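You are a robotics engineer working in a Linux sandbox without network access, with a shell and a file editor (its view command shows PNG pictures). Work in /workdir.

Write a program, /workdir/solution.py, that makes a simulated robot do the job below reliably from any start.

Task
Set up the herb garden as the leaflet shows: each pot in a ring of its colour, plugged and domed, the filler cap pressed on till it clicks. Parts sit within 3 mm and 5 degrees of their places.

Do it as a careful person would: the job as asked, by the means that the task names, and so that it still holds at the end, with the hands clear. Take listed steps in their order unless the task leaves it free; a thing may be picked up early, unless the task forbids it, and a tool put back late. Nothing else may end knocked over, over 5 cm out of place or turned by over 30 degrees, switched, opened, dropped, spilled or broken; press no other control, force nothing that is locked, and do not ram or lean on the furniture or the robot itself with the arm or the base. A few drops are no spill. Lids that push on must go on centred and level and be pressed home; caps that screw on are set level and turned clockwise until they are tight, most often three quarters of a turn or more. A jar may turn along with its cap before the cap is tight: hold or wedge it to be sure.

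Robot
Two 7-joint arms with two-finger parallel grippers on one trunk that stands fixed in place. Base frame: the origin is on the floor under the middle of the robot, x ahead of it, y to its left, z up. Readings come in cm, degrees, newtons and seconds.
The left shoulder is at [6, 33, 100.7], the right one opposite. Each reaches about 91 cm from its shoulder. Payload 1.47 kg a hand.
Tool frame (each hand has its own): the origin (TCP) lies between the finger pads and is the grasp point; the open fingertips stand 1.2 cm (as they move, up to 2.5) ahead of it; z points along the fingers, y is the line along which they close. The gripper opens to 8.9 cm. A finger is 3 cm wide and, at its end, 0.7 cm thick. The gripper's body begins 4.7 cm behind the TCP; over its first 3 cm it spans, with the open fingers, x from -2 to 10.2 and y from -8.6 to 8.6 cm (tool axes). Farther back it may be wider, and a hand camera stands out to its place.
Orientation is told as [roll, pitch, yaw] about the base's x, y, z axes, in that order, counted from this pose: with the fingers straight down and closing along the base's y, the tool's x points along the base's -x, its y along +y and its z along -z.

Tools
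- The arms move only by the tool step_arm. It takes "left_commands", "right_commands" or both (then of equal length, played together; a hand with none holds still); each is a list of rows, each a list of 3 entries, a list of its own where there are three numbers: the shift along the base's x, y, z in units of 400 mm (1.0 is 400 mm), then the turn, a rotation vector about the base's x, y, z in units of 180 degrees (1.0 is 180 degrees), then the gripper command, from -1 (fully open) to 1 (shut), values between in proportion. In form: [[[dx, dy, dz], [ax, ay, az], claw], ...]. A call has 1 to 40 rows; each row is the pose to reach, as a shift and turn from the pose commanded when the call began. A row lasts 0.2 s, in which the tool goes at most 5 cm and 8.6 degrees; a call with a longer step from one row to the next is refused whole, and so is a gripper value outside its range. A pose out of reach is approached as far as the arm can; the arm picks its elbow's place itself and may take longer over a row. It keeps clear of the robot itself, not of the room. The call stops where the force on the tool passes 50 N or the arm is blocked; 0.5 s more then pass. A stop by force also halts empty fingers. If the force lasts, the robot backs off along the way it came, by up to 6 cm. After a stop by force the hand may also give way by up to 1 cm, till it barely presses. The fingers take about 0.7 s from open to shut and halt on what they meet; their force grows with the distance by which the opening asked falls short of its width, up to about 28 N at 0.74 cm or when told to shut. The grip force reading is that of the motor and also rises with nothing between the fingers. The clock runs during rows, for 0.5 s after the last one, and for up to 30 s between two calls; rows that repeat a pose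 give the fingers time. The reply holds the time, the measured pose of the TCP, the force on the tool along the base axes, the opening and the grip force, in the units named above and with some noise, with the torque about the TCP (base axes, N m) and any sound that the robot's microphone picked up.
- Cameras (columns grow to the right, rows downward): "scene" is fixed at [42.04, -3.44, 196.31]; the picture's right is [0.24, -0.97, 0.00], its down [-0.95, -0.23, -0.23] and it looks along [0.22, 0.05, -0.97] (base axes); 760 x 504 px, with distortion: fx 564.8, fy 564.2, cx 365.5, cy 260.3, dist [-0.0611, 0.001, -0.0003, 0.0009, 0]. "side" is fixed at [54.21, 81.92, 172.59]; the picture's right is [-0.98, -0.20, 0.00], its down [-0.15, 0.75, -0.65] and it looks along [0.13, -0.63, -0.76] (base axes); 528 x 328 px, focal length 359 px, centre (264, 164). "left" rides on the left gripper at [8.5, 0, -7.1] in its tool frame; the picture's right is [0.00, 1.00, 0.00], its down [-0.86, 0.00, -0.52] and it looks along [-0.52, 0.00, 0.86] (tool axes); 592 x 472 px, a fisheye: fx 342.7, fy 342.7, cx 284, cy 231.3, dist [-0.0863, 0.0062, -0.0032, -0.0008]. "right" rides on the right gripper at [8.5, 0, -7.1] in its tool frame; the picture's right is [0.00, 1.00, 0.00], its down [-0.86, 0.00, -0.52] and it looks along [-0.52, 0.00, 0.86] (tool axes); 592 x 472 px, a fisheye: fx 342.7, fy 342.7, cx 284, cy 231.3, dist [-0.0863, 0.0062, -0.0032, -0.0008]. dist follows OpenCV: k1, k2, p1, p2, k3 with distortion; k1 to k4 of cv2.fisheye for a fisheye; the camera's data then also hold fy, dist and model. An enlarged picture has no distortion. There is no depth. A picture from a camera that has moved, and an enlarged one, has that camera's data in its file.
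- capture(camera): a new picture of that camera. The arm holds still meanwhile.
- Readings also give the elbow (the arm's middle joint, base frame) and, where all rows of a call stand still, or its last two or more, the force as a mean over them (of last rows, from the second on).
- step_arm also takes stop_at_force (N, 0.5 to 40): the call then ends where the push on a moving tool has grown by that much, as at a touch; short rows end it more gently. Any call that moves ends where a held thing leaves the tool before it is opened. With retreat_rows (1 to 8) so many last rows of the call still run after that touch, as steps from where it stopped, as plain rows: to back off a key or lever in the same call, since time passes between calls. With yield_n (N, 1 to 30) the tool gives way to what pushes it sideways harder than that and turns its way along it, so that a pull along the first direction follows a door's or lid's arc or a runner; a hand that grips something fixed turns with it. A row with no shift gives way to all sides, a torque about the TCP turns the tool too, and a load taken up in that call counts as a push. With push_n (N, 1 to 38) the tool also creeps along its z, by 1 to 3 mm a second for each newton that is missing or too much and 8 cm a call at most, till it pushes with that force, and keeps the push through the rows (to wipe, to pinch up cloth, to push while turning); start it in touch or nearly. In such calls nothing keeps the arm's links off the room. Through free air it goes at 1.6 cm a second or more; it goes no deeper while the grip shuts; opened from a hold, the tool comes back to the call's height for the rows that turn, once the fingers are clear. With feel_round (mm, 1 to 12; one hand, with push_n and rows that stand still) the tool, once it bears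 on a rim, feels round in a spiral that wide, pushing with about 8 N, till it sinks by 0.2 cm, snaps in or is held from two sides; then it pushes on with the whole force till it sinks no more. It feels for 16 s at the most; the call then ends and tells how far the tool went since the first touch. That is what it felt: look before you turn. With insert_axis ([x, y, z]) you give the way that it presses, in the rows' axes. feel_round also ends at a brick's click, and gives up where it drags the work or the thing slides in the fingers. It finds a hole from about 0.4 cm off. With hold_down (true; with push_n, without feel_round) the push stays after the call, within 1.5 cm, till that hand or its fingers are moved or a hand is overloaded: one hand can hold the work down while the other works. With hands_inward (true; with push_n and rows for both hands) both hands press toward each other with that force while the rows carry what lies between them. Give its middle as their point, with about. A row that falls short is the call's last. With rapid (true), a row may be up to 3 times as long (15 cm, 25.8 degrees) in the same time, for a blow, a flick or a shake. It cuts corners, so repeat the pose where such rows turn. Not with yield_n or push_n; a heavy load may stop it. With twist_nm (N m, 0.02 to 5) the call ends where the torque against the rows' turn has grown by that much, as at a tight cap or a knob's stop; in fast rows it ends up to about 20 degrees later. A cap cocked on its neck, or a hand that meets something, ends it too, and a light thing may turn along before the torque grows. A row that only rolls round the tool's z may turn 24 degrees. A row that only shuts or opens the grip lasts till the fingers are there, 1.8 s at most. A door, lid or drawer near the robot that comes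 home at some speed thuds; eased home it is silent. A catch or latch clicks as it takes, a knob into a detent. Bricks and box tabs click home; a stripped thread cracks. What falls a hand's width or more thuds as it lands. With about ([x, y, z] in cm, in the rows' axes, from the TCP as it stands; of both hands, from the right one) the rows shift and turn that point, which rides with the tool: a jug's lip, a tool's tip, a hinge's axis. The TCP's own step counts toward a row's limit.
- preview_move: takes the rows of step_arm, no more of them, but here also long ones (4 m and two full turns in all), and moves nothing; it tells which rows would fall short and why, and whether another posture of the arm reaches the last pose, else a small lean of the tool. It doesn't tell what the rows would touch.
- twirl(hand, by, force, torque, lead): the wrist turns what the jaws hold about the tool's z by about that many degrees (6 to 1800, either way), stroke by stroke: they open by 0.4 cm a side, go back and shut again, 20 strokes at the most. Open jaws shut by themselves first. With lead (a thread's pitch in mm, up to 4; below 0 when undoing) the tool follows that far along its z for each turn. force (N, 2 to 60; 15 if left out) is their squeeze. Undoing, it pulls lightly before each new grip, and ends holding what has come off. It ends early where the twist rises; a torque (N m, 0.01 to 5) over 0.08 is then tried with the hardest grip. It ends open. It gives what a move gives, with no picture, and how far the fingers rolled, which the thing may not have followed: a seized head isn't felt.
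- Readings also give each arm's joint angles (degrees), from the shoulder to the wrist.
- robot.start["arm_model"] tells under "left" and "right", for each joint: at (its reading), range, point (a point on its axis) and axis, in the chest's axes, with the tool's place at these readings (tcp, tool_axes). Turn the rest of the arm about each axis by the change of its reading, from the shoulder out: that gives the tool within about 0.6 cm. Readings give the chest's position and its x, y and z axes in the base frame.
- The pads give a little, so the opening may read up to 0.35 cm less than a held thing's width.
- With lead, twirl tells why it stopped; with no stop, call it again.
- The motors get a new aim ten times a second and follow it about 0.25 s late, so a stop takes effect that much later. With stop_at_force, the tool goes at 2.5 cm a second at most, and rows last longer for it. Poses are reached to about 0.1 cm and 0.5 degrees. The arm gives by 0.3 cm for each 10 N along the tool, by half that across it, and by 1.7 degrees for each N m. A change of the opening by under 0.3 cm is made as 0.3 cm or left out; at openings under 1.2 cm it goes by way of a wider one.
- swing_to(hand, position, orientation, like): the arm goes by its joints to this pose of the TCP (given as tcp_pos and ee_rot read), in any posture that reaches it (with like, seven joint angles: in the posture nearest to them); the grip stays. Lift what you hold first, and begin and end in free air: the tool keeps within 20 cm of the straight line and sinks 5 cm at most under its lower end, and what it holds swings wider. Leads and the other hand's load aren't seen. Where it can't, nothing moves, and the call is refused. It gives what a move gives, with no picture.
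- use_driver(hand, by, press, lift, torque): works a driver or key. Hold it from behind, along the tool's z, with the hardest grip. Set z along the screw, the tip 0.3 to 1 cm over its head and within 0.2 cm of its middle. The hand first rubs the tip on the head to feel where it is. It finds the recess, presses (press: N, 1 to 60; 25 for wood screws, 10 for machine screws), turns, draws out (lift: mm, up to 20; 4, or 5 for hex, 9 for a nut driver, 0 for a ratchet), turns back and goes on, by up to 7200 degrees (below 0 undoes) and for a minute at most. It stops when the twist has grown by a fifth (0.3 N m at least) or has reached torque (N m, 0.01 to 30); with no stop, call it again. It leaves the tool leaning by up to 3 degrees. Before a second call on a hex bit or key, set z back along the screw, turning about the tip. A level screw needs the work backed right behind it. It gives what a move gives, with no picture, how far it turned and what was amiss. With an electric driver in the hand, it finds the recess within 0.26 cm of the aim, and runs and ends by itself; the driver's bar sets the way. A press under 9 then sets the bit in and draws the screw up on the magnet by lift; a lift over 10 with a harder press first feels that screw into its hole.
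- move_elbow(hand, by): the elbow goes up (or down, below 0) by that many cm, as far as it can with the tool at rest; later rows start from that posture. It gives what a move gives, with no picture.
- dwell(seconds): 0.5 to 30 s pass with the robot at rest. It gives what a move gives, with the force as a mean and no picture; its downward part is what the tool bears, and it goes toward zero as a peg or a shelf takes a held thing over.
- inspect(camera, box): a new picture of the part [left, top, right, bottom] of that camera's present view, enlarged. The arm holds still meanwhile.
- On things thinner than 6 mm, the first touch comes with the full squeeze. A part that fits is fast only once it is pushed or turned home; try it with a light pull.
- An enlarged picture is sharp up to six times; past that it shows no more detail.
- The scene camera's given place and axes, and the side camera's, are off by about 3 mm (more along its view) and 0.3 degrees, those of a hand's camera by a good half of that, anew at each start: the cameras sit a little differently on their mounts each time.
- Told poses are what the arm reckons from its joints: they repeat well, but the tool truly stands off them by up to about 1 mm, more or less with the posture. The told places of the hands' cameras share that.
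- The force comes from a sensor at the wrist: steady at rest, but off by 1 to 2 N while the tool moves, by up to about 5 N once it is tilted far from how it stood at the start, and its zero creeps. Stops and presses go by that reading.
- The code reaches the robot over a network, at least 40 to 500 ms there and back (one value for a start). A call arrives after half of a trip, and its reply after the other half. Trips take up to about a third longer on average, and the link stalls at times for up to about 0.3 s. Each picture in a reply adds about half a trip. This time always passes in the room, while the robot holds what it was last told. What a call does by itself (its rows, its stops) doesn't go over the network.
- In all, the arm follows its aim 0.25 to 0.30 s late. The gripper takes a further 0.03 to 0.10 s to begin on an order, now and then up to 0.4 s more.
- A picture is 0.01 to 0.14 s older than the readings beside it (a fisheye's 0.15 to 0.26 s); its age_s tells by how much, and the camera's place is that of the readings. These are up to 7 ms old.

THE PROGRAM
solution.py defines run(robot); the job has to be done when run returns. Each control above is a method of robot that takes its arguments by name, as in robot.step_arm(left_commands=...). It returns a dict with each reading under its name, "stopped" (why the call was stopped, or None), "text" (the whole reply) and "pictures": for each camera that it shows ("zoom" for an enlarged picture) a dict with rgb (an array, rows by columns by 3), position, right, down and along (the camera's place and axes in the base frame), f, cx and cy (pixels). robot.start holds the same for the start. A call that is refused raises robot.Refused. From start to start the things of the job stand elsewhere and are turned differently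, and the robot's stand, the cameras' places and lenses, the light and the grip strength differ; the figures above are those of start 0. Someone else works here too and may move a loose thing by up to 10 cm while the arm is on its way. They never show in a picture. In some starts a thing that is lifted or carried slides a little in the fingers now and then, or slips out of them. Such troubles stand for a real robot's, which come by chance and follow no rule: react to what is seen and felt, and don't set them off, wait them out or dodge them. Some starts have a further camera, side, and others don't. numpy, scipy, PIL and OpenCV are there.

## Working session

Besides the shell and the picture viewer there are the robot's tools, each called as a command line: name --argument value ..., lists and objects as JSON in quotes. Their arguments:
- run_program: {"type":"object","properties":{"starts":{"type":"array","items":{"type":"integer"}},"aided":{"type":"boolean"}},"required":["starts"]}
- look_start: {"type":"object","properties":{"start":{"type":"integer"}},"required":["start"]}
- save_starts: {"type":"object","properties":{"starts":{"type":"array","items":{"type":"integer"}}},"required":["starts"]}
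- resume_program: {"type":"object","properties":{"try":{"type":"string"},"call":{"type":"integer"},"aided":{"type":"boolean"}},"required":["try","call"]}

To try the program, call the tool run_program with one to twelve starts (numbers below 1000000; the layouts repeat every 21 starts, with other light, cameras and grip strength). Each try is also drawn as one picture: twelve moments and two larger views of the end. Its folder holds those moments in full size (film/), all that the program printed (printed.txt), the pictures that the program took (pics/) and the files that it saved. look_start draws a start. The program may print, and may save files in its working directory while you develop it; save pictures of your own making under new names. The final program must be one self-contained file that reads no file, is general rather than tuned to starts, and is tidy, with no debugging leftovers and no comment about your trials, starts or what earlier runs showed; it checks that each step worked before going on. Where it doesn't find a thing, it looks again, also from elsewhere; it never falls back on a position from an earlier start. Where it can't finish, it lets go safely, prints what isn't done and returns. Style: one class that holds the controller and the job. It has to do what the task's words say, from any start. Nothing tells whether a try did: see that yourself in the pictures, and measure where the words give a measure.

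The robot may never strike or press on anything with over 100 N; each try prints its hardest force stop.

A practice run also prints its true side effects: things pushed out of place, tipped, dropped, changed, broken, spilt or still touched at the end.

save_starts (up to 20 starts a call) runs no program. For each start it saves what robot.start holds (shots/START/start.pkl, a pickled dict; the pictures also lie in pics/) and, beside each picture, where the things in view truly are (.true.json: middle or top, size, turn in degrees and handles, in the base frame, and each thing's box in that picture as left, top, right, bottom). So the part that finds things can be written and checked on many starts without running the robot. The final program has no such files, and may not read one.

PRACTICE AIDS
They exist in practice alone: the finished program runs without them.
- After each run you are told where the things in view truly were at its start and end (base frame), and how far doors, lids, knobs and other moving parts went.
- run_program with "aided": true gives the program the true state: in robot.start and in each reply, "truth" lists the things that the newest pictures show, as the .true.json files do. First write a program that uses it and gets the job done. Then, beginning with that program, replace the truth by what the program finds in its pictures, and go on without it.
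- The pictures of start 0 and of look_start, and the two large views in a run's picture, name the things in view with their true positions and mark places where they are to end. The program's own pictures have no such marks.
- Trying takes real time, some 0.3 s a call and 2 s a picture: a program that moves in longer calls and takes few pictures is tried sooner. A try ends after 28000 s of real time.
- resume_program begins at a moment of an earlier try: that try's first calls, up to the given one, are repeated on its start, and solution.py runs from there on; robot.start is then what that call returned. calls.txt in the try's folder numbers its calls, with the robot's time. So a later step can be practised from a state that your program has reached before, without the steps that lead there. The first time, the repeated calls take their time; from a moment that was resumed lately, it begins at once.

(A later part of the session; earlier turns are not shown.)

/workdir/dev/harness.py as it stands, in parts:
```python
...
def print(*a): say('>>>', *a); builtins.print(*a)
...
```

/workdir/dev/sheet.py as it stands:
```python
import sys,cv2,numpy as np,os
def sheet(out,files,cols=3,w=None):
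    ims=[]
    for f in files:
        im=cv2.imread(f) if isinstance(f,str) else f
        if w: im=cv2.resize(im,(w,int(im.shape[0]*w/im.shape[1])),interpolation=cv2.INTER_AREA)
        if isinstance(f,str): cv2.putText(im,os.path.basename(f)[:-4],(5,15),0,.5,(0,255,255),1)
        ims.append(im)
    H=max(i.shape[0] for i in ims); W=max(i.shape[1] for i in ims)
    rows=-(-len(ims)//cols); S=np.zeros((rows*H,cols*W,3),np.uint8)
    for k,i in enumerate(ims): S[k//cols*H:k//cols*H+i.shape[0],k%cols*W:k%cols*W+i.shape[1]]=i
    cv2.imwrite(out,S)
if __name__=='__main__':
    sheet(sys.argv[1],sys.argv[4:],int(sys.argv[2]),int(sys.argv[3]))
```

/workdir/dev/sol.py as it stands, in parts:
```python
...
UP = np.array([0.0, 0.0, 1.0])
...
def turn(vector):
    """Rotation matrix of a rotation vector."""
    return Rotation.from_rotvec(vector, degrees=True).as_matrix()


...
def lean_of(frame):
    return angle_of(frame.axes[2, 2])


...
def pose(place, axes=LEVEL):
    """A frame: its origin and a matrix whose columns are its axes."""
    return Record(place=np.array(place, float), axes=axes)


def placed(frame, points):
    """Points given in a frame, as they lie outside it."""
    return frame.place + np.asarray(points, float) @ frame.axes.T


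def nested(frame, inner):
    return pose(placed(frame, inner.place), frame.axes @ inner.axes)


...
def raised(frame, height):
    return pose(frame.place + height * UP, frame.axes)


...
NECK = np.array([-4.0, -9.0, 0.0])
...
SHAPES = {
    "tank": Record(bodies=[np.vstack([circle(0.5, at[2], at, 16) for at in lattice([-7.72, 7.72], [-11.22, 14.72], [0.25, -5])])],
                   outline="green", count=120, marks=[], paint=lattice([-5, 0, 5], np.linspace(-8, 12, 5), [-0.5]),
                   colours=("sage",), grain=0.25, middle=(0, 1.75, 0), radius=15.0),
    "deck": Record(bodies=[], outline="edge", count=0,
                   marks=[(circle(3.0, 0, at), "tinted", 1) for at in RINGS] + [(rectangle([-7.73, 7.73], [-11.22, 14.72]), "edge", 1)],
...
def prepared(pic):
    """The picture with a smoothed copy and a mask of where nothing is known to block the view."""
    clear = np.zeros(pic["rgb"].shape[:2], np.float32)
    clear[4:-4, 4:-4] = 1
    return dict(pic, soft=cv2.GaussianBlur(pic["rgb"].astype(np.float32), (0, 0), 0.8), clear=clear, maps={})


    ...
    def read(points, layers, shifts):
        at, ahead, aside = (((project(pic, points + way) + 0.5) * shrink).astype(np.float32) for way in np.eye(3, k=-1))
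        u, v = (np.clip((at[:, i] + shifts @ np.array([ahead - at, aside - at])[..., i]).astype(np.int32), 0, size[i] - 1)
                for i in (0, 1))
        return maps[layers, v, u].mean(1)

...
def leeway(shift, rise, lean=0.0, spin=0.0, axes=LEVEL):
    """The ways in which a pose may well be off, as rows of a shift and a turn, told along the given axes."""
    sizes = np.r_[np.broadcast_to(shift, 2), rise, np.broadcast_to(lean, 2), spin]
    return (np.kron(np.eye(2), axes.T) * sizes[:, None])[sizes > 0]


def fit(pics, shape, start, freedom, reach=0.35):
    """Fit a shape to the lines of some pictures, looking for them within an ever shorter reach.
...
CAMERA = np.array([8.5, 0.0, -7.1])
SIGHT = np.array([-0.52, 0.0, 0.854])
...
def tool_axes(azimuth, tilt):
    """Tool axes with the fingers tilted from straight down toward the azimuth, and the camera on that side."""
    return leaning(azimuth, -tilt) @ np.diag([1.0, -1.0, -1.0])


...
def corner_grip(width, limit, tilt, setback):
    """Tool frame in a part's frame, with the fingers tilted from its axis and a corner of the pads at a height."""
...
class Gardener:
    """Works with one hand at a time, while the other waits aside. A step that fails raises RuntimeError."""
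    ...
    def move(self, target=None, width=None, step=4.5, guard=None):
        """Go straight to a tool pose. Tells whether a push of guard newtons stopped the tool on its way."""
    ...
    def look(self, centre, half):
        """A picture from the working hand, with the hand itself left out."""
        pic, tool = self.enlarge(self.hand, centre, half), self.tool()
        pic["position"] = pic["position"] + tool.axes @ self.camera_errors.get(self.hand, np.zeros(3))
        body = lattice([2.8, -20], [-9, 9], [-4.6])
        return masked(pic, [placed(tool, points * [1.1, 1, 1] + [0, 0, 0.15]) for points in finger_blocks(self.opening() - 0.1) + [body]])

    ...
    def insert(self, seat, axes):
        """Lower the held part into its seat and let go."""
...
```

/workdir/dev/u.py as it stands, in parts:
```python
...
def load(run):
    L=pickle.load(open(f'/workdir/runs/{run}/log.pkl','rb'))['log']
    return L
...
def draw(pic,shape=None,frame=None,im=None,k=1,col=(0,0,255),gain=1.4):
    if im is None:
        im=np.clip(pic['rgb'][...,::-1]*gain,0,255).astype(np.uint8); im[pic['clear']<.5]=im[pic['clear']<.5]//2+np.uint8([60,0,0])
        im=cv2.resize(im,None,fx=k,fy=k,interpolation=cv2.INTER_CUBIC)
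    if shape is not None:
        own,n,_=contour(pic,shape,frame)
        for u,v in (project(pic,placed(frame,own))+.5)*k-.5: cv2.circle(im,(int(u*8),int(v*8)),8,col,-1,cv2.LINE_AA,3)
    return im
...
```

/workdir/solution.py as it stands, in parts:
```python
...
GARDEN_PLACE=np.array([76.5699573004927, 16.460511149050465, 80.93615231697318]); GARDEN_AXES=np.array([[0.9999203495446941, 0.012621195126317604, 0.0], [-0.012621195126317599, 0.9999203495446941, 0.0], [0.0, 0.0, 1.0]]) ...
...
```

resume_program --try "010_start2" --call 421 --aided true

```text
start 2: the program ran to its end; ended at 642 s after 8 calls; force stops 0; side effects: none; picture: runs/011_start2/film.png
truly, at the start (base frame, cm): herb garden tank middle [76.4, 18.2, 78.7], turned -91.0 degrees; pot deck middle [78.2, 48.0, 79.3], turned -90.0 degrees; green net pot middle [58.0, 57.0, 78.5], turned -90.0 degrees; peat plug middle [62.1, 28.5, 78.9], turned -90.0 degrees; grow dome middle [62.1, -2.5, 78.7], turned -101.0 degrees; yellow net pot middle [58.0, 39.0, 78.5], turned -90.0 degrees; peat plug middle [57.3, 24.5, 78.9], turned -90.0 degrees; grow dome middle [68.4, -9.1, 78.7], turned -101.0 degrees; purple net pot middle [65.2, 48.0, 78.5], turned -90.0 degrees; peat plug middle [62.1, 20.5, 78.9], turned -90.0 degrees; grow dome middle [60.2, -13.1, 78.7], turned -101.0 degrees; purple net pot middle [65.2, 57.0, 78.5], turned -90.0 degrees; peat plug middle [56.1, 13.6, 78.9], turned -110.0 degrees; grow dome middle [66.2, -18.5, 78.7], turned -18.0 degrees; green net pot middle [65.2, 39.0, 78.5], turned -90.0 degrees; peat plug middle [62.1, 12.5, 78.9], turned -90.0 degrees
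truly, at the end (base frame, cm): herb garden tank middle [76.4, 18.2, 78.7], turned -91.0 degrees; pot deck middle [76.5, 18.2, 82.1], turned -91.0 degrees; green net pot middle [80.6, 27.7, 80.3], turned -109.0 degrees; peat plug middle [80.6, 27.8, 81.1], turned -90.0 degrees; grow dome middle [80.6, 27.7, 83.6], turned -71.0 degrees; yellow net pot middle [72.5, 12.7, 80.3], turned -119.0 degrees; peat plug middle [72.8, 27.9, 81.1], turned -79.0 degrees; grow dome middle [72.7, 27.8, 83.6], turned -71.0 degrees; purple net pot middle [80.3, 12.7, 80.3], turned -120.0 degrees; peat plug middle [80.5, 20.1, 81.1], turned -89.0 degrees; grow dome middle [80.4, 20.2, 83.6], turned -71.0 degrees; purple net pot middle [72.8, 27.8, 80.3], turned -111.0 degrees; peat plug middle [72.6, 20.4, 81.1], turned -70.0 degrees; grow dome middle [72.6, 20.4, 83.6], turned 12.0 degrees; green net pot middle [72.6, 20.3, 80.3], turned -108.0 degrees; peat plug middle [80.3, 12.8, 81.1], turned -92.0 degrees
[72.39  7.33 90.65] ['herb garden tank', 'pot deck', 'green net pot']
touch [72.17  7.28 85.87] [72.18078731  7.28020701 85.61002794]
12 [72.29, 7.35, 85.83] [0.0, 40.6, -140.1] [-4.1, -1.9, 12.5] 632.6 None None
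clock: 632.6
left_tcp_pos: [34.45, 62.47, 107.73]
left_ee_rot: [-0.1, 30.0, -134.1]
left_wrist_force: [-0.2, -0.1, -0.3]
left_mean force: [-0.31, 0.03, -0.45]
left_wrist_torque: [0.02, -0.03, 0.01]
left_width: 8.87
left_grip_force: 0.1
left_joint angles: [-45.1, -36.0, -0.7, 142.3, -0.8, 43.7, 0.6]
left_elbow: [-3.2, 23.89, 127.5]
right_tcp_pos: [72.29, 7.35, 85.83]
right_ee_rot: [0.0, 40.6, -140.1]
right_wrist_force: [-4.1, -1.9, 12.5]
right_mean force: [-3.5, -1.52, 9.63]
right_wrist_torque: [-0.01, 0.06, 0.0]
right_width: 0.0
right_grip_force: 22.1
right_joint angles: [40.7, 48.6, -10.7, 80.5, 45.4, 14.5, -44.1]
right_elbow: [25.91, -17.18, 116.2]
right joints allow a turn about the tool's z of: [230.0, -200.0]
chest position: [-0.05, -0.01, 100.69]
chest axes: [[1.0, 0.0, 0.0004], [0.0, 1.0, 0.0001], [-0.0004, -0.0001, 1.0]]
20 [72.31, 7.35, 85.81] [0.0, 40.9, -140.1] [-9.3, -4.4, 20.6] 635.0 None None
28 [72.22, 7.34, 85.71] [0.2, 41.1, -140.1] [-14.2, -7.5, 27.4] 637.4 snap None
38 [72.31, 7.39, 85.68] [0.3, 41.7, -139.9] [-20.0, -10.8, 38.1] 639.8 None None
[72.22, 7.28, 87.48] [0.1, 39.8, -140.1] [0.1, 0.5, -0.6] 642.0 None None
```

View /workdir/runs/011_start2/film.png

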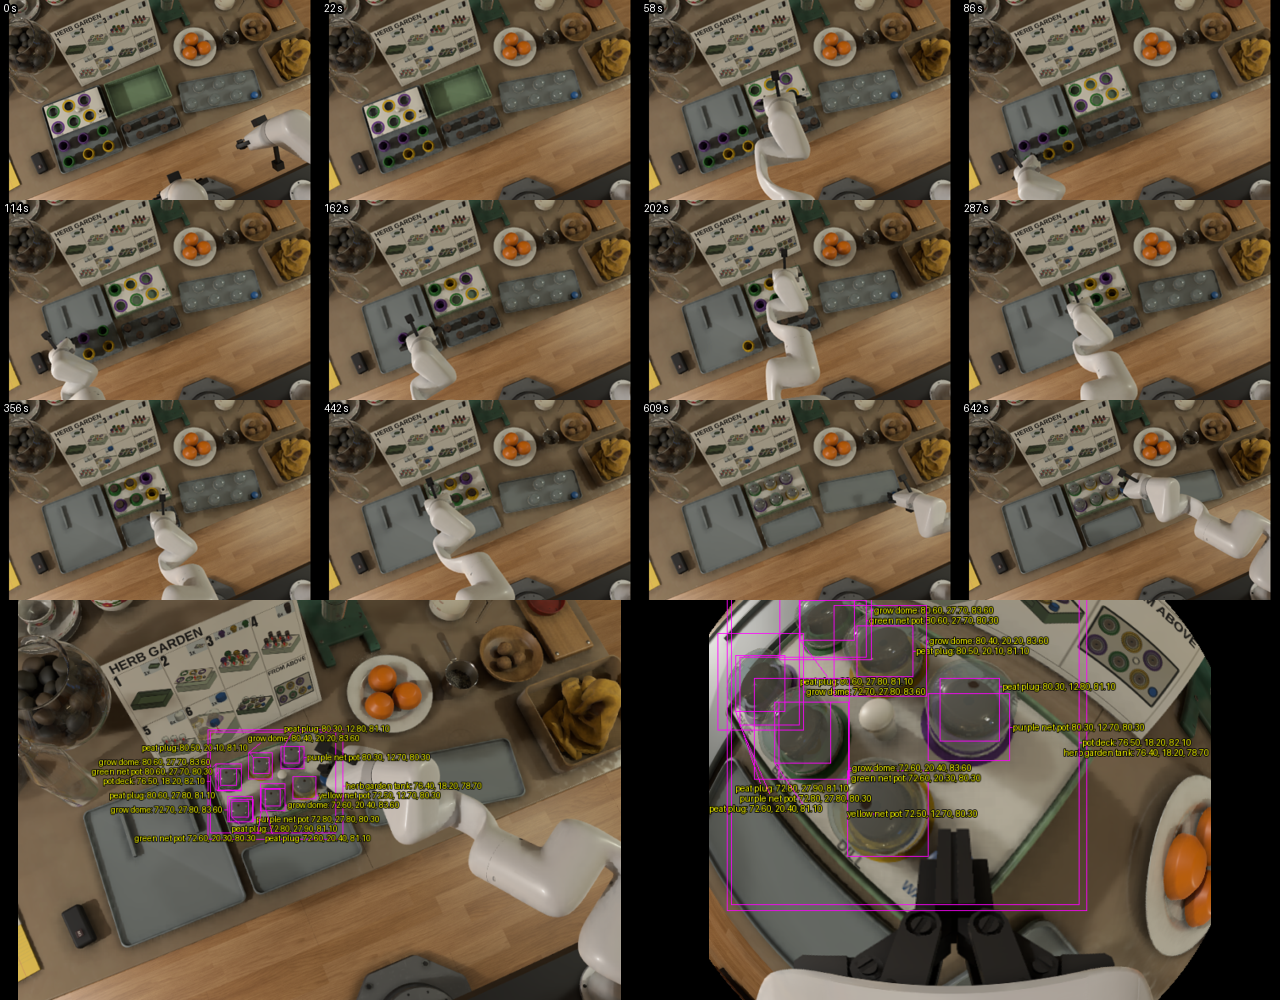

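```bash
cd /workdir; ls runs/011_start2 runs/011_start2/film
```

```text
runs/011_start2:
calls.txt
film
film.png
pics
printed.txt
solution.py

runs/011_start2/film:
00_0s.png
01_22s.png
02_58s.png
03_86s.png
04_114s.png
05_162s.png
06_202s.png
07_287s.png
08_356s.png
09_442s.png
10_609s.png
11_642s.png
```

```bash
cd /workdir; cat > dev/x_press.py <<'EOF'
def run2(robot):
    g = Gardener(robot); g.hand = 'right'; g.aim = g.tool(); g.width = 3.97
    import pickle
    garden = pose(GARDEN_PLACE, GARDEN_AXES); g.garden = garden
    frame = pose(placed(garden, NECK + [0, 0, 0.1]))
    P = []
    def side():
        axes = tool_axes(60, 50); c = frame.place + UP
        g.move(raised(g.aim, 3), 8.9)
        g.move(pose(c - axes @ (16 * SIGHT + CAMERA) + [0, 0, -1], axes))
        P.append(g.look(c, 3)); 
        g.move(raised(g.aim, 4))
    def lowside():
        axes = tool_axes(50, 75); c = frame.place + UP
        g.move(raised(g.aim, 3), 8.9)
        g.move(pose(c - axes @ (20 * SIGHT + CAMERA) + [0, 0, 0], axes))
        P.append(g.look(c, 3)); 
        g.move(raised(g.aim, 6))
    side(); lowside()
    grip = corner_grip(0, 1.9, TILT, 0)
    tool = nested(nested(frame, pose([0, 0, 0], turn(AZ * UP))), grip)
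    g.move(raised(tool, 5), 0); g.move(raised(tool, 2), 0)
    g.move(raised(tool, -0.5), step=0.25, guard=3)
    builtins.print('touch', g.tool().place, tool.place)
    for n in (12, 20, 28, 38):
        r = robot.step_arm(right_commands=[[[0, 0, 0], [0, 0, 0], 1]] * 8, push_n=n, insert_axis=[0, 0, -1], yield_n=3)
        builtins.print(n, r['right_tcp_pos'], r['right_ee_rot'], r['right_wrist_force'], r['clock'], r.get('heard'), r['stopped']); 
        g.readings = r
    r = robot.step_arm(right_commands=[[[0, 0, 0.02 * i], [0, 0, 0], 1] for i in range(1, 10)])
    builtins.print(r['right_tcp_pos'], r['right_ee_rot'], r['right_wrist_force'], r['clock'], r.get('heard'), r['stopped']); 
    g.readings = r; g.aim = g.tool()
    side(); lowside()
    pickle.dump([{k: v for k, v in p.items() if k not in ('soft', 'maps')} for p in P], open('p.pkl', 'wb'))
EOF
cat > dev/mk_x.py <<'EOF'
import sys
s=open('/workdir/dev/sol.py').read()+"\nimport builtins\n"+f"GARDEN_PLACE=np.array([76.5699573 , 16.46051115, 80.93615232]); GARDEN_AXES=np.array([[ 0.99992035,  0.0126212 ,  0.],[-0.0126212 ,  0.99992035,  0.],[0,0,1.]]); TILT=40; AZ=40\n"+open('/workdir/dev/x_press.py').read()+"\nrun=run2\n"
open('/workdir/solution.py','w').write(s)
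EOF
python3 dev/mk_x.py
```

```text
(no output)
```

resume_program --try "010_start2" --call 421

```text
start 2: the program crashed; ended at 627 s after 2 calls; force stops 0; side effects: none; picture: runs/012_start2/film.png
truly, at the start (base frame, cm): herb garden tank middle [76.4, 18.2, 78.7], turned -91.0 degrees; pot deck middle [78.2, 48.0, 79.3], turned -90.0 degrees; green net pot middle [58.0, 57.0, 78.5], turned -90.0 degrees; peat plug middle [62.1, 28.5, 78.9], turned -90.0 degrees; grow dome middle [62.1, -2.5, 78.7], turned -101.0 degrees; yellow net pot middle [58.0, 39.0, 78.5], turned -90.0 degrees; peat plug middle [57.3, 24.5, 78.9], turned -90.0 degrees; grow dome middle [68.4, -9.1, 78.7], turned -101.0 degrees; purple net pot middle [65.2, 48.0, 78.5], turned -90.0 degrees; peat plug middle [62.1, 20.5, 78.9], turned -90.0 degrees; grow dome middle [60.2, -13.1, 78.7], turned -101.0 degrees; purple net pot middle [65.2, 57.0, 78.5], turned -90.0 degrees; peat plug middle [56.1, 13.6, 78.9], turned -110.0 degrees; grow dome middle [66.2, -18.5, 78.7], turned -18.0 degrees; green net pot middle [65.2, 39.0, 78.5], turned -90.0 degrees; peat plug middle [62.1, 12.5, 78.9], turned -90.0 degrees
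truly, at the end (base frame, cm): herb garden tank middle [76.4, 18.2, 78.7], turned -91.0 degrees; pot deck middle [76.5, 18.2, 82.1], turned -91.0 degrees; green net pot middle [80.6, 27.7, 80.3], turned -109.0 degrees; peat plug middle [80.6, 27.8, 81.1], turned -90.0 degrees; grow dome middle [80.7, 27.7, 83.6], turned -71.0 degrees; yellow net pot middle [72.6, 12.8, 80.3], turned -119.0 degrees; peat plug middle [72.8, 27.9, 81.1], turned -79.0 degrees; grow dome middle [72.7, 27.8, 83.6], turned -71.0 degrees; purple net pot middle [80.3, 12.7, 80.3], turned -120.0 degrees; peat plug middle [80.5, 20.1, 81.1], turned -89.0 degrees; grow dome middle [80.4, 20.2, 83.6], turned -70.0 degrees; purple net pot middle [72.8, 27.8, 80.3], turned -111.0 degrees; peat plug middle [72.6, 20.4, 81.1], turned -70.0 degrees; grow dome middle [72.6, 20.4, 83.6], turned 12.0 degrees; green net pot middle [72.6, 20.3, 80.3], turned -108.0 degrees; peat plug middle [80.3, 12.9, 81.1], turned -92.0 degrees
Traceback (most recent call last):
  File "solution.py", line 1076, in run2
    side(); lowside()
    ~~~~^^
  File "solution.py", line 1068, in side
    P.append(g.look(c, 3));
             ~~~~~~^^^^^^
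  File "solution.py", line 640, in look
    pic, tool = self.enlarge(self.hand, centre, half), self.tool()
                ~~~~~~~~~~~~^^^^^^^^^^^^^^^^^^^^^^^^^
  File "solution.py", line 620, in enlarge
    first = self.robot.start["pictures"][camera]
            ~~~~~~~~~~~~~~~~~~~~~~~~~~~~^^^^^^^^
KeyError: 'right'
```

```bash
cd /workdir; python3 - <<'EOF'
s=open('dev/x_press.py').read()
s=s.replace("    g = Gardener(robot);","    robot.start['pictures']['right'] = robot.capture(camera='right')['pictures']['right']\n    g = Gardener(robot);")
open('dev/x_press.py','w').write(s)
EOF
python3 dev/mk_x.py
```

```text
(no output)
```

resume_program --try "010_start2" --call 421

```text
start 2: the program ran to its end; ended at 664 s after 25 calls; force stops 0; side effects: none; picture: runs/013_start2/film.png
truly, at the start (base frame, cm): herb garden tank middle [76.4, 18.2, 78.7], turned -91.0 degrees; pot deck middle [78.2, 48.0, 79.3], turned -90.0 degrees; green net pot middle [58.0, 57.0, 78.5], turned -90.0 degrees; peat plug middle [62.1, 28.5, 78.9], turned -90.0 degrees; grow dome middle [62.1, -2.5, 78.7], turned -101.0 degrees; yellow net pot middle [58.0, 39.0, 78.5], turned -90.0 degrees; peat plug middle [57.3, 24.5, 78.9], turned -90.0 degrees; grow dome middle [68.4, -9.1, 78.7], turned -101.0 degrees; purple net pot middle [65.2, 48.0, 78.5], turned -90.0 degrees; peat plug middle [62.1, 20.5, 78.9], turned -90.0 degrees; grow dome middle [60.2, -13.1, 78.7], turned -101.0 degrees; purple net pot middle [65.2, 57.0, 78.5], turned -90.0 degrees; peat plug middle [56.1, 13.6, 78.9], turned -110.0 degrees; grow dome middle [66.2, -18.5, 78.7], turned -18.0 degrees; green net pot middle [65.2, 39.0, 78.5], turned -90.0 degrees; peat plug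 middle [62.1, 12.5, 78.9], turned -90.0 degrees
truly, at the end (base frame, cm): herb garden tank middle [76.4, 18.2, 78.7], turned -91.0 degrees; pot deck middle [76.5, 18.3, 82.1], turned -91.0 degrees; green net pot middle [80.6, 27.7, 80.3], turned -109.0 degrees; peat plug middle [80.6, 27.8, 81.1], turned -90.0 degrees; grow dome middle [80.7, 27.8, 83.6], turned -71.0 degrees; yellow net pot middle [72.6, 12.8, 80.3], turned -119.0 degrees; peat plug middle [72.8, 27.9, 81.1], turned -79.0 degrees; grow dome middle [72.7, 27.8, 83.6], turned -71.0 degrees; purple net pot middle [80.3, 12.7, 80.3], turned -120.0 degrees; peat plug middle [80.5, 20.1, 81.1], turned -89.0 degrees; grow dome middle [80.4, 20.2, 83.6], turned -70.0 degrees; purple net pot middle [72.8, 27.8, 80.3], turned -111.0 degrees; peat plug middle [72.6, 20.4, 81.1], turned -70.0 degrees; grow dome middle [72.6, 20.4, 83.6], turned 12.0 degrees; green net pot middle [72.6, 20.3, 80.3], turned -108.0 degrees; peat plug middle [80.3, 12.9, 81.1], turned -92.0 degrees
touch [72.22  7.35 85.86] [72.18078726  7.28020703 85.61002794]
12 [72.27, 7.34, 85.82] [0.5, 40.7, -140.0] [-3.3, -1.8, 12.2] 643.8 None None
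20 [72.25, 7.34, 85.75] [0.6, 41.6, -139.9] [-2.2, -0.9, 19.8] 646.2 None None
28 [72.15, 7.26, 85.67] [0.8, 42.3, -139.8] [-3.1, -0.7, 27.4] 648.6 snap None
38 [72.11, 7.22, 85.71] [0.9, 43.3, -139.7] [-2.1, -0.3, 2.6] 651.5 None stopped in row 8 (right hand): the arm was blocked; the commanded pose is now the measured one
[72.13, 7.22, 92.8] [1.1, 43.3, -139.6] [-0.1, 0.3, -0.8] 654.1 None None
```

```bash
cd /workdir; python3 - <<'EOF'
import sys; sys.path.insert(0,'/workdir/dev')
from u import *
P=pickle.load(open('runs/013_start2/p.pkl','rb'))
P=[dict(prepared(p),clear=p['clear']) for p in P]
G=pose([76.5699573 , 16.46051115, 80.93615232],np.array([[ 0.99992035,  0.0126212 ,  0.],[-0.0126212 ,  0.99992035,  0.],[0,0,1.]]))
f=pose(placed(G,NECK+[0,0,.5])); ims=[]
for a in (P[:2],P[2:]):
    r=fit(a,SHAPES['cap'],f,leeway(.3,.5,3),.6); print(r.place-placed(G,NECK),lean_of(r),r.match)
    ims+=[draw(p,SHAPES['cap'],r) for p in a]
sheet('v/a.png',ims,2,560)
EOF
```

```text
[ 0.02888192 -0.13012512 -0.2256875 ] 0.9449380039758222 0.6811583789810538
[ 0.03218795 -0.19126711 -0.24752495] 0.9840173914559902 0.8310850677639247
```

View /workdir/v/a.png

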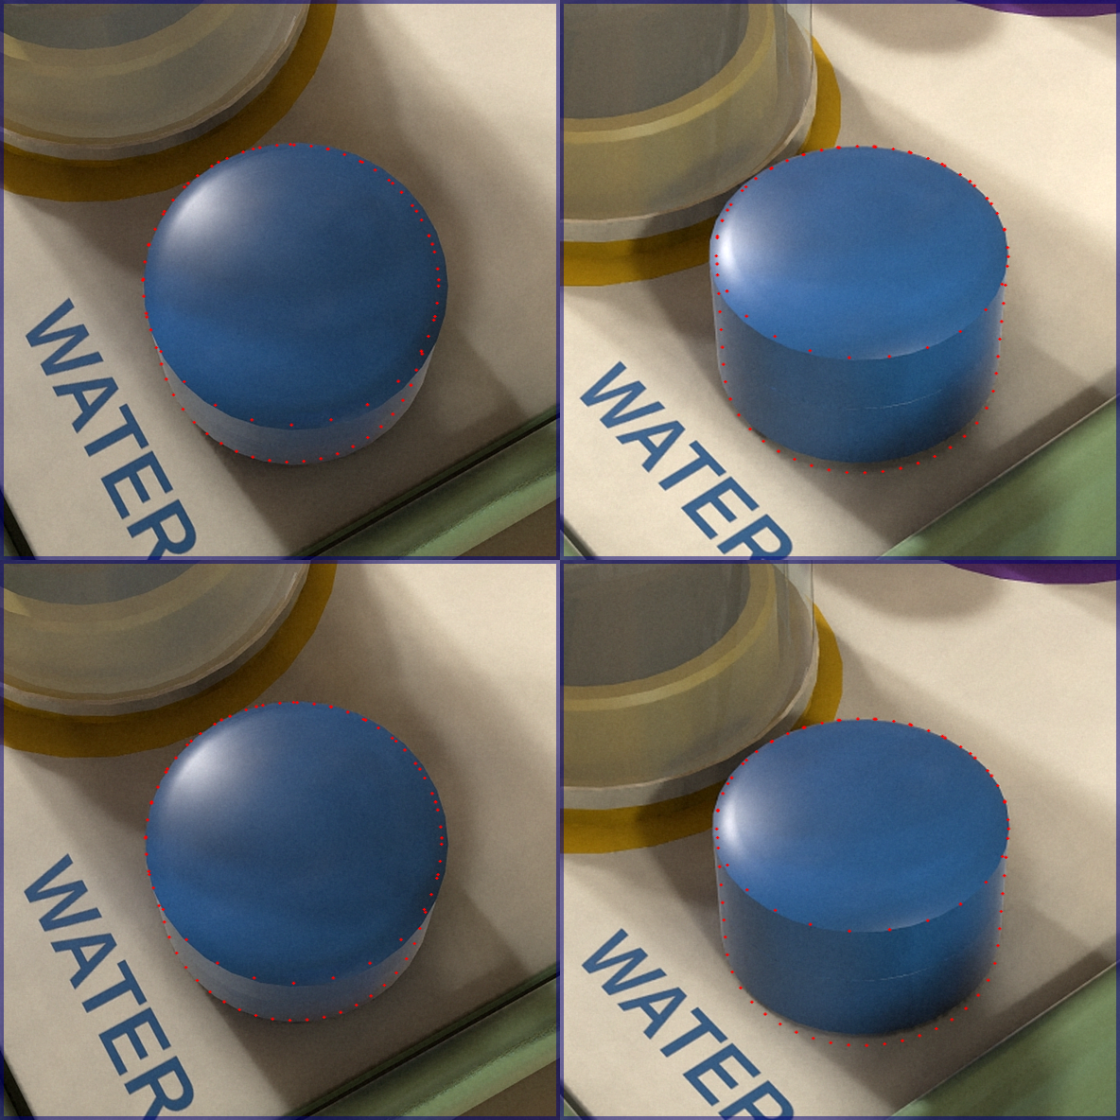

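```bash
cd /workdir; grep -n -B22 -A3 'lower \[0.0s\] dz 0.56' runs/010_start2/log.txt | cut -c1-200 | grep -v held; grep -n 'identify.*cap' runs/010_start2/log.txt runs/010_start10/log.txt | cut -c1-200; grep 'lower \[' runs/010_start2/log.txt | awk '{printf "%s ", $5}'
```

```text
706-  travel<look_from<examine r [51.91, -31.71, 91.12] w 8.87 0.0 F [-0.2, -0.1, -0.8] q [28, -12, -30, 151, -22, 10, 16] t 602.6  
707-  PIC 100 measure<fill<attempt right
708-== identify [0.0s] cap m 0.99 n 159 [55.19, -31.81, 76.22] lean 1.2 
709-    fit measure<fill<attempt cap m 0.99 n 158 moved [-0.01, -0.01, 0.0] [0.0, 0.0, 0.0] 
710-== choose [0.5s] cap right cost 1.72 az/tilt [(0, 30), (80, 30)] to [72.4, 7.5, 81.0] lean 0
711-  travel<take<fill r [54.93, -31.73, 90.28] w 4.55 0.0 F [0.0, 0.0, -0.6] q [31, -5, -32, 146, -16, 8, 14] t 605.6  
712-  travel<take<fill r [54.97, -31.78, 82.3] w 4.55 0.1 F [-0.2, 0.1, -0.6] q [10, 10, -5, 148, 14, -8, -9] t 607.0  
713-  take<fill<attempt r [54.93, -31.77, 79.33] w 4.55 0.1 F [0.1, -0.2, -0.8] q [3, 16, 1, 148, 12, -13, -8] t 609.4  
714-  take<fill<attempt r [54.94, -31.77, 79.31] w 3.07 18.7 F [0.3, -0.1, -0.6] q [3, 16, 2, 148, 12, -13, -8] t 610.8  
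715-  travel<insert<fill r [54.94, -31.75, 90.46] w 3.07 18.7 F [0.1, -0.4, -0.9] q [34, -5, -34, 146, -16, 9, 14] t 612.4  
717-  travel<insert<fill r [72.31, 7.34, 90.34] w 3.07 18.3 F [0.1, 0.2, -0.4] q [28, 60, -7, 45, 34, 62, -67] t 615.5  
719-  travel<insert<fill r [72.35, 7.32, 86.15] w 3.07 18.8 F [0.1, 0.3, 0.1] q [28, 61, -6, 48, 35, 57, -69] t 616.9  
721-  PIC 101 insert<fill<attempt right
722-    fit refit_garden<insert<fill deck m 0.66 n 65 moved [0.04, 0.0, 0.0] [0.0, 0.0, 0.0] err [0.09, 0.01] dz -0.06 truetilt 0 dyaw 0.3
723-    fit refit_hold<insert<fill cap m 0.49 n 27 moved [-0.01, -0.06, -0.01] [-0.2, 0.1, 0.0] 
724-  insert<fill<attempt r [72.38, 7.34, 85.64] w 3.07 19.0 F [0.1, 0.5, -0.2] q [28, 62, -6, 48, 35, 57, -69] t 618.4  
726-  lower<insert<fill r [72.4, 7.32, 84.69] w 3.07 18.6 F [-0.5, 0.4, -0.1] q [28, 62, -5, 49, 35, 56, -70] t 620.2 STOP stopped in row 5 (right hand): the force on the tool changed by as much as  
728:== lower [0.0s] dz 0.56
729-  release<insert<fill r [72.41, 7.32, 84.7] w 3.97 0.0 F [0.1, 0.4, -0.2] q [28, 62, -5, 49, 35, 56, -70] t 621.6  
730-  release<insert<fill r [72.4, 7.3, 90.63] w 3.97 0.1 F [0.2, 0.5, -0.3] q [27, 60, -6, 44, 32, 62, -66] t 623.4  
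731-  PIC 102 fill<attempt<run right
runs/010_start2/log.txt:708:== identify [0.0s] cap m 0.99 n 159 [55.19, -31.81, 76.22] lean 1.2 
runs/010_start10/log.txt:1523:== identify [0.0s] cap m 1.00 n 160 [67.46, -35.48, 76.44] lean 2.0 
runs/010_start10/log.txt:1621:== identify [0.0s] cap m 1.00 n 160 [67.35, -35.64, 76.25] lean 0.6 
runs/010_start10/log.txt:1719:== identify [0.0s] cap m 0.99 n 159 [67.47, -35.8, 76.43] lean 1.9 
runs/010_start10/log.txt:1720:== identify [0.2s] cap m 1.00 n 160 [67.49, -35.79, 76.42] lean 2.1 
runs/010_start10/log.txt:1818:== identify [0.0s] cap m 1.00 n 160 [67.58, -35.91, 76.38] lean 1.5 
runs/010_start10/log.txt:1819:== identify [0.3s] cap m 1.00 n 160 [67.59, -35.9, 76.37] lean 1.8 
runs/010_start10/log.txt:1947:== identify [0.0s] cap m 0.77 n 124 [67.73, -36.1, 76.37] lean 5.3 
runs/010_start10/log.txt:1948:== identify [0.2s] cap m 0.75 n 120 [67.7, -36.11, 76.41] lean 5.1 
runs/010_start10/log.txt:2081:== identify [0.0s] cap m 0.84 n 134 [67.77, -36.29, 76.11] lean 1.9 
runs/010_start10/log.txt:2082:== identify [0.3s] cap m 0.91 n 145 [67.76, -36.29, 76.08] lean 0.6 
runs/010_start10/log.txt:2210:== identify [0.0s] cap m 0.88 n 140 [67.85, -36.42, 76.11] lean 1.6 
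runs/010_start10/log.txt:2211:== identify [0.2s] cap m 0.89 n 142 [67.85, -36.45, 76.1] lean 2.3 
-0.20 -0.10 -0.11 -0.10 -0.06 0.00 -0.01 -0.07 -0.07 0.06 -0.00 0.04 -0.02 -0.10 0.00 -0.07 -0.03 -0.00 -0.06 0.10 0.56 
```

```bash
cd /workdir
sed -n 826,900p runs/010_start10/log.txt | cut -c1-190 | grep -v -E '^  travel'
```

```text
== fill [1.4s] pale dome True

  PIC 136 measure<fill<attempt left
  PIC 137 measure<fill<attempt left
== identify [0.0s] dome m 0.56 n 116 [67.41, -16.77, 76.37] lean 0.6 err [0.04, 0.12] dz -0.03 truetilt 0
== identify [0.3s] dome m 0.57 n 119 [67.36, -16.85, 76.42] lean 8.3 err [0.07, 0.35] dz 0.02 truetilt 0
== choose [0.7s] dome left cost 0.56 az/tilt [(-38, 48), (0, 45)] to [89.7, 14.9, 81.2] lean 0
  take<fill<attempt l [67.07, -15.94, 80.18] w 6.6 0.0 F [-1.0, 0.6, 0.7] q [29, 57, 10, 84, -13, -8, 10] t 628.4  
  take<fill<attempt l [67.08, -15.98, 80.38] w 5.03 10.1 F [-0.8, 0.2, 3.3] q [29, 57, 10, 84, -13, -8, 10] t 629.8  
        held err [-0.08, 0.1] dz 0.05 truetilt 2
        held err [-0.13, -0.03] dz 0.27 truetilt 6
        held err [-0.17, -0.05] dz 0.26 truetilt 6
  PIC 138 insert<fill<attempt left
    fit refit_garden<insert<fill deck m 0.48 n 34 moved [0.07, -0.01, 0.0] [0.0, 0.0, 0.0] err [0.08, -0.03] dz 0.04 truetilt 0 dyaw -0.2
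    fit refit_hold<insert<fill dome m 0.24 n 22 moved [0.1, -0.02, -0.22] [-0.3, -0.6, -0.0] err [-0.09, -0.06] dz 0.04 truetilt 6
  insert<fill<attempt l [89.27, 14.88, 88.42] w 5.03 9.7 F [-0.9, 0.7, 0.3] q [19, 64, -12, 53, -8, 20, 24] t 636.3  
        held err [-0.15, 0.01] dz 0.20 truetilt 6
  lower<insert<fill l [89.23, 14.77, 84.96] w 4.96 9.1 F [-1.5, 0.4, 1.0] q [20, 67, -13, 53, -8, 17, 26] t 639.2 STOP stopped in row 11 (left hand): the force on the tool changed by as much
        held err [-0.19, -0.01] dz -0.36 truetilt 0
== lower [0.0s] dz -0.29
  release<insert<fill l [89.23, 14.77, 84.96] w 5.92 0.1 F [-0.6, 0.6, 0.4] q [20, 67, -13, 53, -8, 17, 26] t 640.5  
  release<insert<fill l [89.27, 14.76, 90.98] w 5.92 0.0 F [-0.6, 0.7, 0.4] q [19, 62, -12, 53, -7, 22, 24] t 642.2  
  PIC 139 fill<attempt<run left
    fit sits<fill<attempt dome m 0.32 n 20 moved [0.1, 0.26, 0.01] [0.4, 0.3, 0.0] err [-0.0, 0.3] dz -0.06 truetilt 0
== sits [0.0s] dome False
== fill [1.4s] pale dome False

  PIC 140 measure<fill<attempt left
  PIC 141 measure<fill<attempt left
== identify [0.0s] dome m 0.70 n 146 [89.83, 14.81, 81.2] lean 0.5 err [-0.06, 0.0] dz -0.10 truetilt 0
    fit measure<fill<attempt dome m 0.67 n 140 moved [-0.0, 0.0, -0.05] [0.0, 0.0, 0.0] err [-0.06, 0.0] dz -0.15 truetilt 0
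== choose [0.3s] dome left cost 1.13 az/tilt [(20, 55), (10, 55)] to [89.8, 14.9, 81.2] lean 0
  take<fill<attempt l [89.09, 14.52, 84.85] w 6.6 0.0 F [-0.5, 0.4, 0.2] q [33, 75, -38, 48, -14, 23, 65] t 651.1  
  take<fill<attempt l [89.04, 14.52, 84.84] w 5.08 14.3 F [-0.8, 0.7, 0.2] q [33, 75, -38, 49, -14, 23, 65] t 653.0  
        held err [-0.03, 0.01] dz -0.11 truetilt 0
        held err [-0.08, -0.01] dz -0.13 truetilt 1
        held err [-0.09, -0.0] dz -0.09 truetilt 1
  PIC 142 insert<fill<attempt left
    fit refit_garden<insert<fill deck m 0.00 n 0 moved [0.0, 0.0, 0.0] [0.0, 0.0, 0.0] err [-0.02, 0.07] dz 0.04 truetilt 0 dyaw -0.2
        held err [-0.07, -0.03] dz -0.09 truetilt 0
        held err [-0.01, 0.01] dz -0.16 truetilt 0
        held err [-0.0, -0.08] dz -0.20 truetilt 0
  lower<set_down<let_go l [89.08, 14.52, 85.0] w 5.08 13.9 F [-1.1, 0.5, -0.3] q [33, 74, -38, 49, -13, 23, 64] t 661.9 STOP stopped in row 6 (left hand): the force on the tool changed by as
        held err [-0.03, -0.09] dz -0.09 truetilt 0
== lower [0.0s] dz 0.16
  release<set_down<let_go l [89.09, 14.51, 85.07] w 5.92 0.0 F [-0.4, 0.2, 0.0] q [33, 74, -38, 49, -13, 23, 64] t 663.1  
  release<set_down<let_go l [89.05, 14.55, 91.11] w 5.92 0.0 F [-0.5, 0.5, 0.1] q [33, 68, -36, 50, -13, 26, 60] t 664.7  
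  PIC 143 find_large<insert<fill left
  PIC 144 find_large<insert<fill left
== identify [0.1s] deck m 0.44 n 279 [85.77, 11.04, 80.77] lean 1.0 err [-0.12, -0.01] dz -0.23 truetilt 0 dyaw -0.2
  swing<park<overviews l [34.47, 62.48, 107.67] w 8.87 0.0 F [0.0, 0.1, 0.0] q [-45, -36, -1, 142, 0, 44, 0] t 670.6  
  PIC 145 overviews<find_large<insert scene
  swing<use<find_large l [45.5, 22.07, 107.72] w 8.87 0.1 F [-0.7, 0.4, 0.3] q [15, -36, 0, 142, 0, 44, 0] t 674.0  
  PIC 146 find_large<insert<fill left
```

```bash
cd /workdir; sed -n 1307,1402p runs/010_start10/log.txt | cut -c1-190 | grep -v -E '^  travel|held $'
```

```text
== fill [1.2s] pale dome True

  PIC 297 measure<fill<attempt left
  PIC 298 measure<fill<attempt left
== identify [0.1s] dome m 0.54 n 111 [67.59, -27.49, 76.34] lean 0.4 true: none near
== identify [0.4s] dome m 0.54 n 113 [67.6, -27.49, 76.34] lean 0.4 true: none near
    fit measure<fill<attempt dome m 0.55 n 114 moved [-0.01, -0.0, -0.01] [0.0, 0.0, 0.0] true: none near
== choose [0.5s] dome left cost 0.59 az/tilt [(-40, 45), (0, 45)] to [82.0, 7.4, 81.4] lean 0
  take<fill<attempt l [67.1, -27.08, 80.18] w 6.6 0.1 F [-0.8, 0.7, 0.6] q [45, 74, -2, 47, -8, 14, 12] t 1186.2  
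  take<fill<attempt l [67.1, -27.08, 80.19] w 4.91 8.5 F [-0.8, 0.9, 0.9] q [45, 74, -2, 47, -8, 14, 12] t 1187.4  
        held true: none near
        held true: none near
        held true: none near
  PIC 299 insert<fill<attempt left
    fit refit_garden<insert<fill deck m 0.42 n 59 moved [-0.14, -0.08, 0.0] [0.0, 0.0, -0.3] err [-0.14, -0.03] dz 0.04 truetilt 0 dyaw -0.3
    fit refit_hold<insert<fill dome m 0.50 n 45 moved [-0.11, -0.0, -0.1] [-0.1, 2.9, 0.0] true: none near
  insert<fill<attempt l [81.08, 7.31, 88.57] w 4.91 7.8 F [-0.7, 0.7, 0.1] q [40, 52, -28, 81, -6, 7, 36] t 1194.0  
        held true: none near
  lower<insert<fill l [81.17, 7.35, 85.03] w 4.91 8.5 F [-0.6, 1.0, 0.9] q [40, 56, -28, 81, -5, 4, 37] t 1196.9 STOP stopped in row 11 (left hand): the force on the tool changed by as much 
        held true: none near
== lower [0.0s] dz -0.35
  release<insert<fill l [81.17, 7.35, 85.02] w 5.76 0.0 F [-0.7, 0.8, 0.4] q [40, 56, -28, 81, -5, 4, 37] t 1198.1  
  release<insert<fill l [81.17, 7.37, 91.03] w 5.76 0.0 F [-0.9, 0.7, 0.1] q [40, 49, -27, 81, -6, 9, 35] t 1199.8  
  PIC 300 fill<attempt<run left
    fit sits<fill<attempt dome m 0.26 n 16 moved [0.1, -0.18, -0.03] [-2.3, 0.8, 0.0] true: none near
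== sits [0.0s] dome False
== fill [1.4s] pale dome False

  swing<park<use l [34.46, 62.47, 107.67] w 8.87 0.1 F [-0.5, 0.4, 0.1] q [-45, -36, -1, 142, -1, 44, 1] t 1205.7  
  swing<use<fill r [42.25, -13.82, 107.66] w 8.87 0.2 F [-0.6, 0.2, -0.2] q [27, -36, 1, 143, 0, 43, 0] t 1208.7  
  PIC 301 measure<fill<attempt right
  PIC 302 measure<fill<attempt right
== identify [0.1s] dome m 0.66 n 138 [82.04, 7.45, 81.43] lean 0.3 true: none near
    fit measure<fill<attempt dome m 0.67 n 139 moved [-0.0, -0.0, 0.01] [0.0, 0.0, 0.0] true: none near
== choose [0.6s] dome right cost 0.48 az/tilt [(30, 40), (30, 40)] to [81.8, 7.3, 81.4] lean 0
  take<fill<attempt r [81.06, 6.9, 85.35] w 6.6 0.1 F [-0.7, 0.0, -0.3] q [26, 68, 4, 48, -2, 25, -2] t 1218.8  
  take<fill<attempt r [81.05, 6.9, 85.32] w 5.0 10.2 F [-0.7, -0.1, -0.5] q [26, 68, 4, 48, -2, 25, -2] t 1220.1  
        held true: none near
        held true: none near
        held true: none near
  PIC 303 insert<fill<attempt right
    fit refit_garden<insert<fill deck m 0.43 n 64 moved [0.1, 0.12, 0.0] [0.0, 0.0, 0.1] err [-0.04, 0.09] dz 0.04 truetilt 0 dyaw -0.1
    fit refit_hold<insert<fill dome m 0.35 n 33 moved [-0.29, -0.16, -0.17] [-1.4, 2.9, 0.0] true: none near
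  insert<fill<attempt r [80.96, 6.87, 88.56] w 5.0 9.5 F [-0.7, 0.0, -0.7] q [26, 64, 4, 49, -2, 27, -2] t 1224.5  
        held true: none near
  lower<insert<fill r [81.05, 6.9, 85.32] w 5.0 10.1 F [-0.6, -0.1, -0.1] q [26, 67, 4, 49, -2, 24, -2] t 1227.3 STOP stopped in row 11 (right hand): the force on the tool changed by as much
        held true: none near
== lower [0.0s] dz -0.01
  release<insert<fill r [81.05, 6.9, 85.32] w 5.85 0.0 F [-0.7, -0.2, -0.4] q [26, 67, 4, 49, -2, 24, -2] t 1228.6  
  release<insert<fill r [81.03, 6.91, 91.31] w 5.85 0.0 F [-0.6, 0.1, -0.4] q [26, 62, 4, 48, -2, 30, -2] t 1230.4  
  PIC 304 fill<attempt<run right
    fit sits<fill<attempt dome m 0.35 n 22 moved [0.08, 0.25, 0.07] [1.8, -0.2, 0.0] true: none near
== sits [0.0s] dome False
== fill [1.2s] pale dome False

  PIC 305 measure<fill<attempt right
  PIC 306 measure<fill<attempt right
== identify [0.1s] dome m 0.49 n 102 [82.02, 7.4, 81.5] lean 5.8 true: none near
== identify [0.7s] dome m 0.54 n 103 [82.08, 7.45, 84.3] lean 176.4 true: none near
== choose [0.8s] dome right cost 22.12 az/tilt [(31, 72), (47, -15)] to [68.8, -5.9, 78.9] lean 90
  take<fill<attempt r [80.54, 6.52, 84.19] w 6.56 0.1 F [-0.6, -0.5, -0.3] q [22, 73, 9, 65, -6, -28, -3] t 1241.5  
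  take<fill<attempt r [80.53, 6.53, 84.19] w 5.0 8.4 F [-0.5, -0.4, -0.5] q [22, 73, 9, 65, -6, -28, -3] t 1243.0  
        held true: none near
        held true: none near
        held true: none near
        held true: none near
  lower<set_down<fill r [67.99, -5.46, 80.53] w 5.0 8.1 F [-0.1, 0.6, -0.4] q [39, 64, -10, 49, -23, 78, -2] t 1252.7 STOP stopped in row 7 (right hand): the force on the tool changed by as 
        held true: none near
== lower [0.0s] dz 0.06
  release<set_down<fill r [67.99, -5.45, 80.58] w 5.85 0.1 F [0.1, 0.9, 0.1] q [39, 64, -10, 49, -23, 78, -2] t 1254.0  
  release<set_down<fill r [67.99, -5.38, 86.57] w 5.85 0.0 F [0.0, 0.8, 0.1] q [39, 61, -11, 46, -23, 84, -5] t 1255.6  
== fill [2.0s] pale dome False
```

```bash
cd /workdir; python3 dev/u.py 010_start10 3 520 136 137 138 139 141 142 299 300 304
```

```text
(no output)
```

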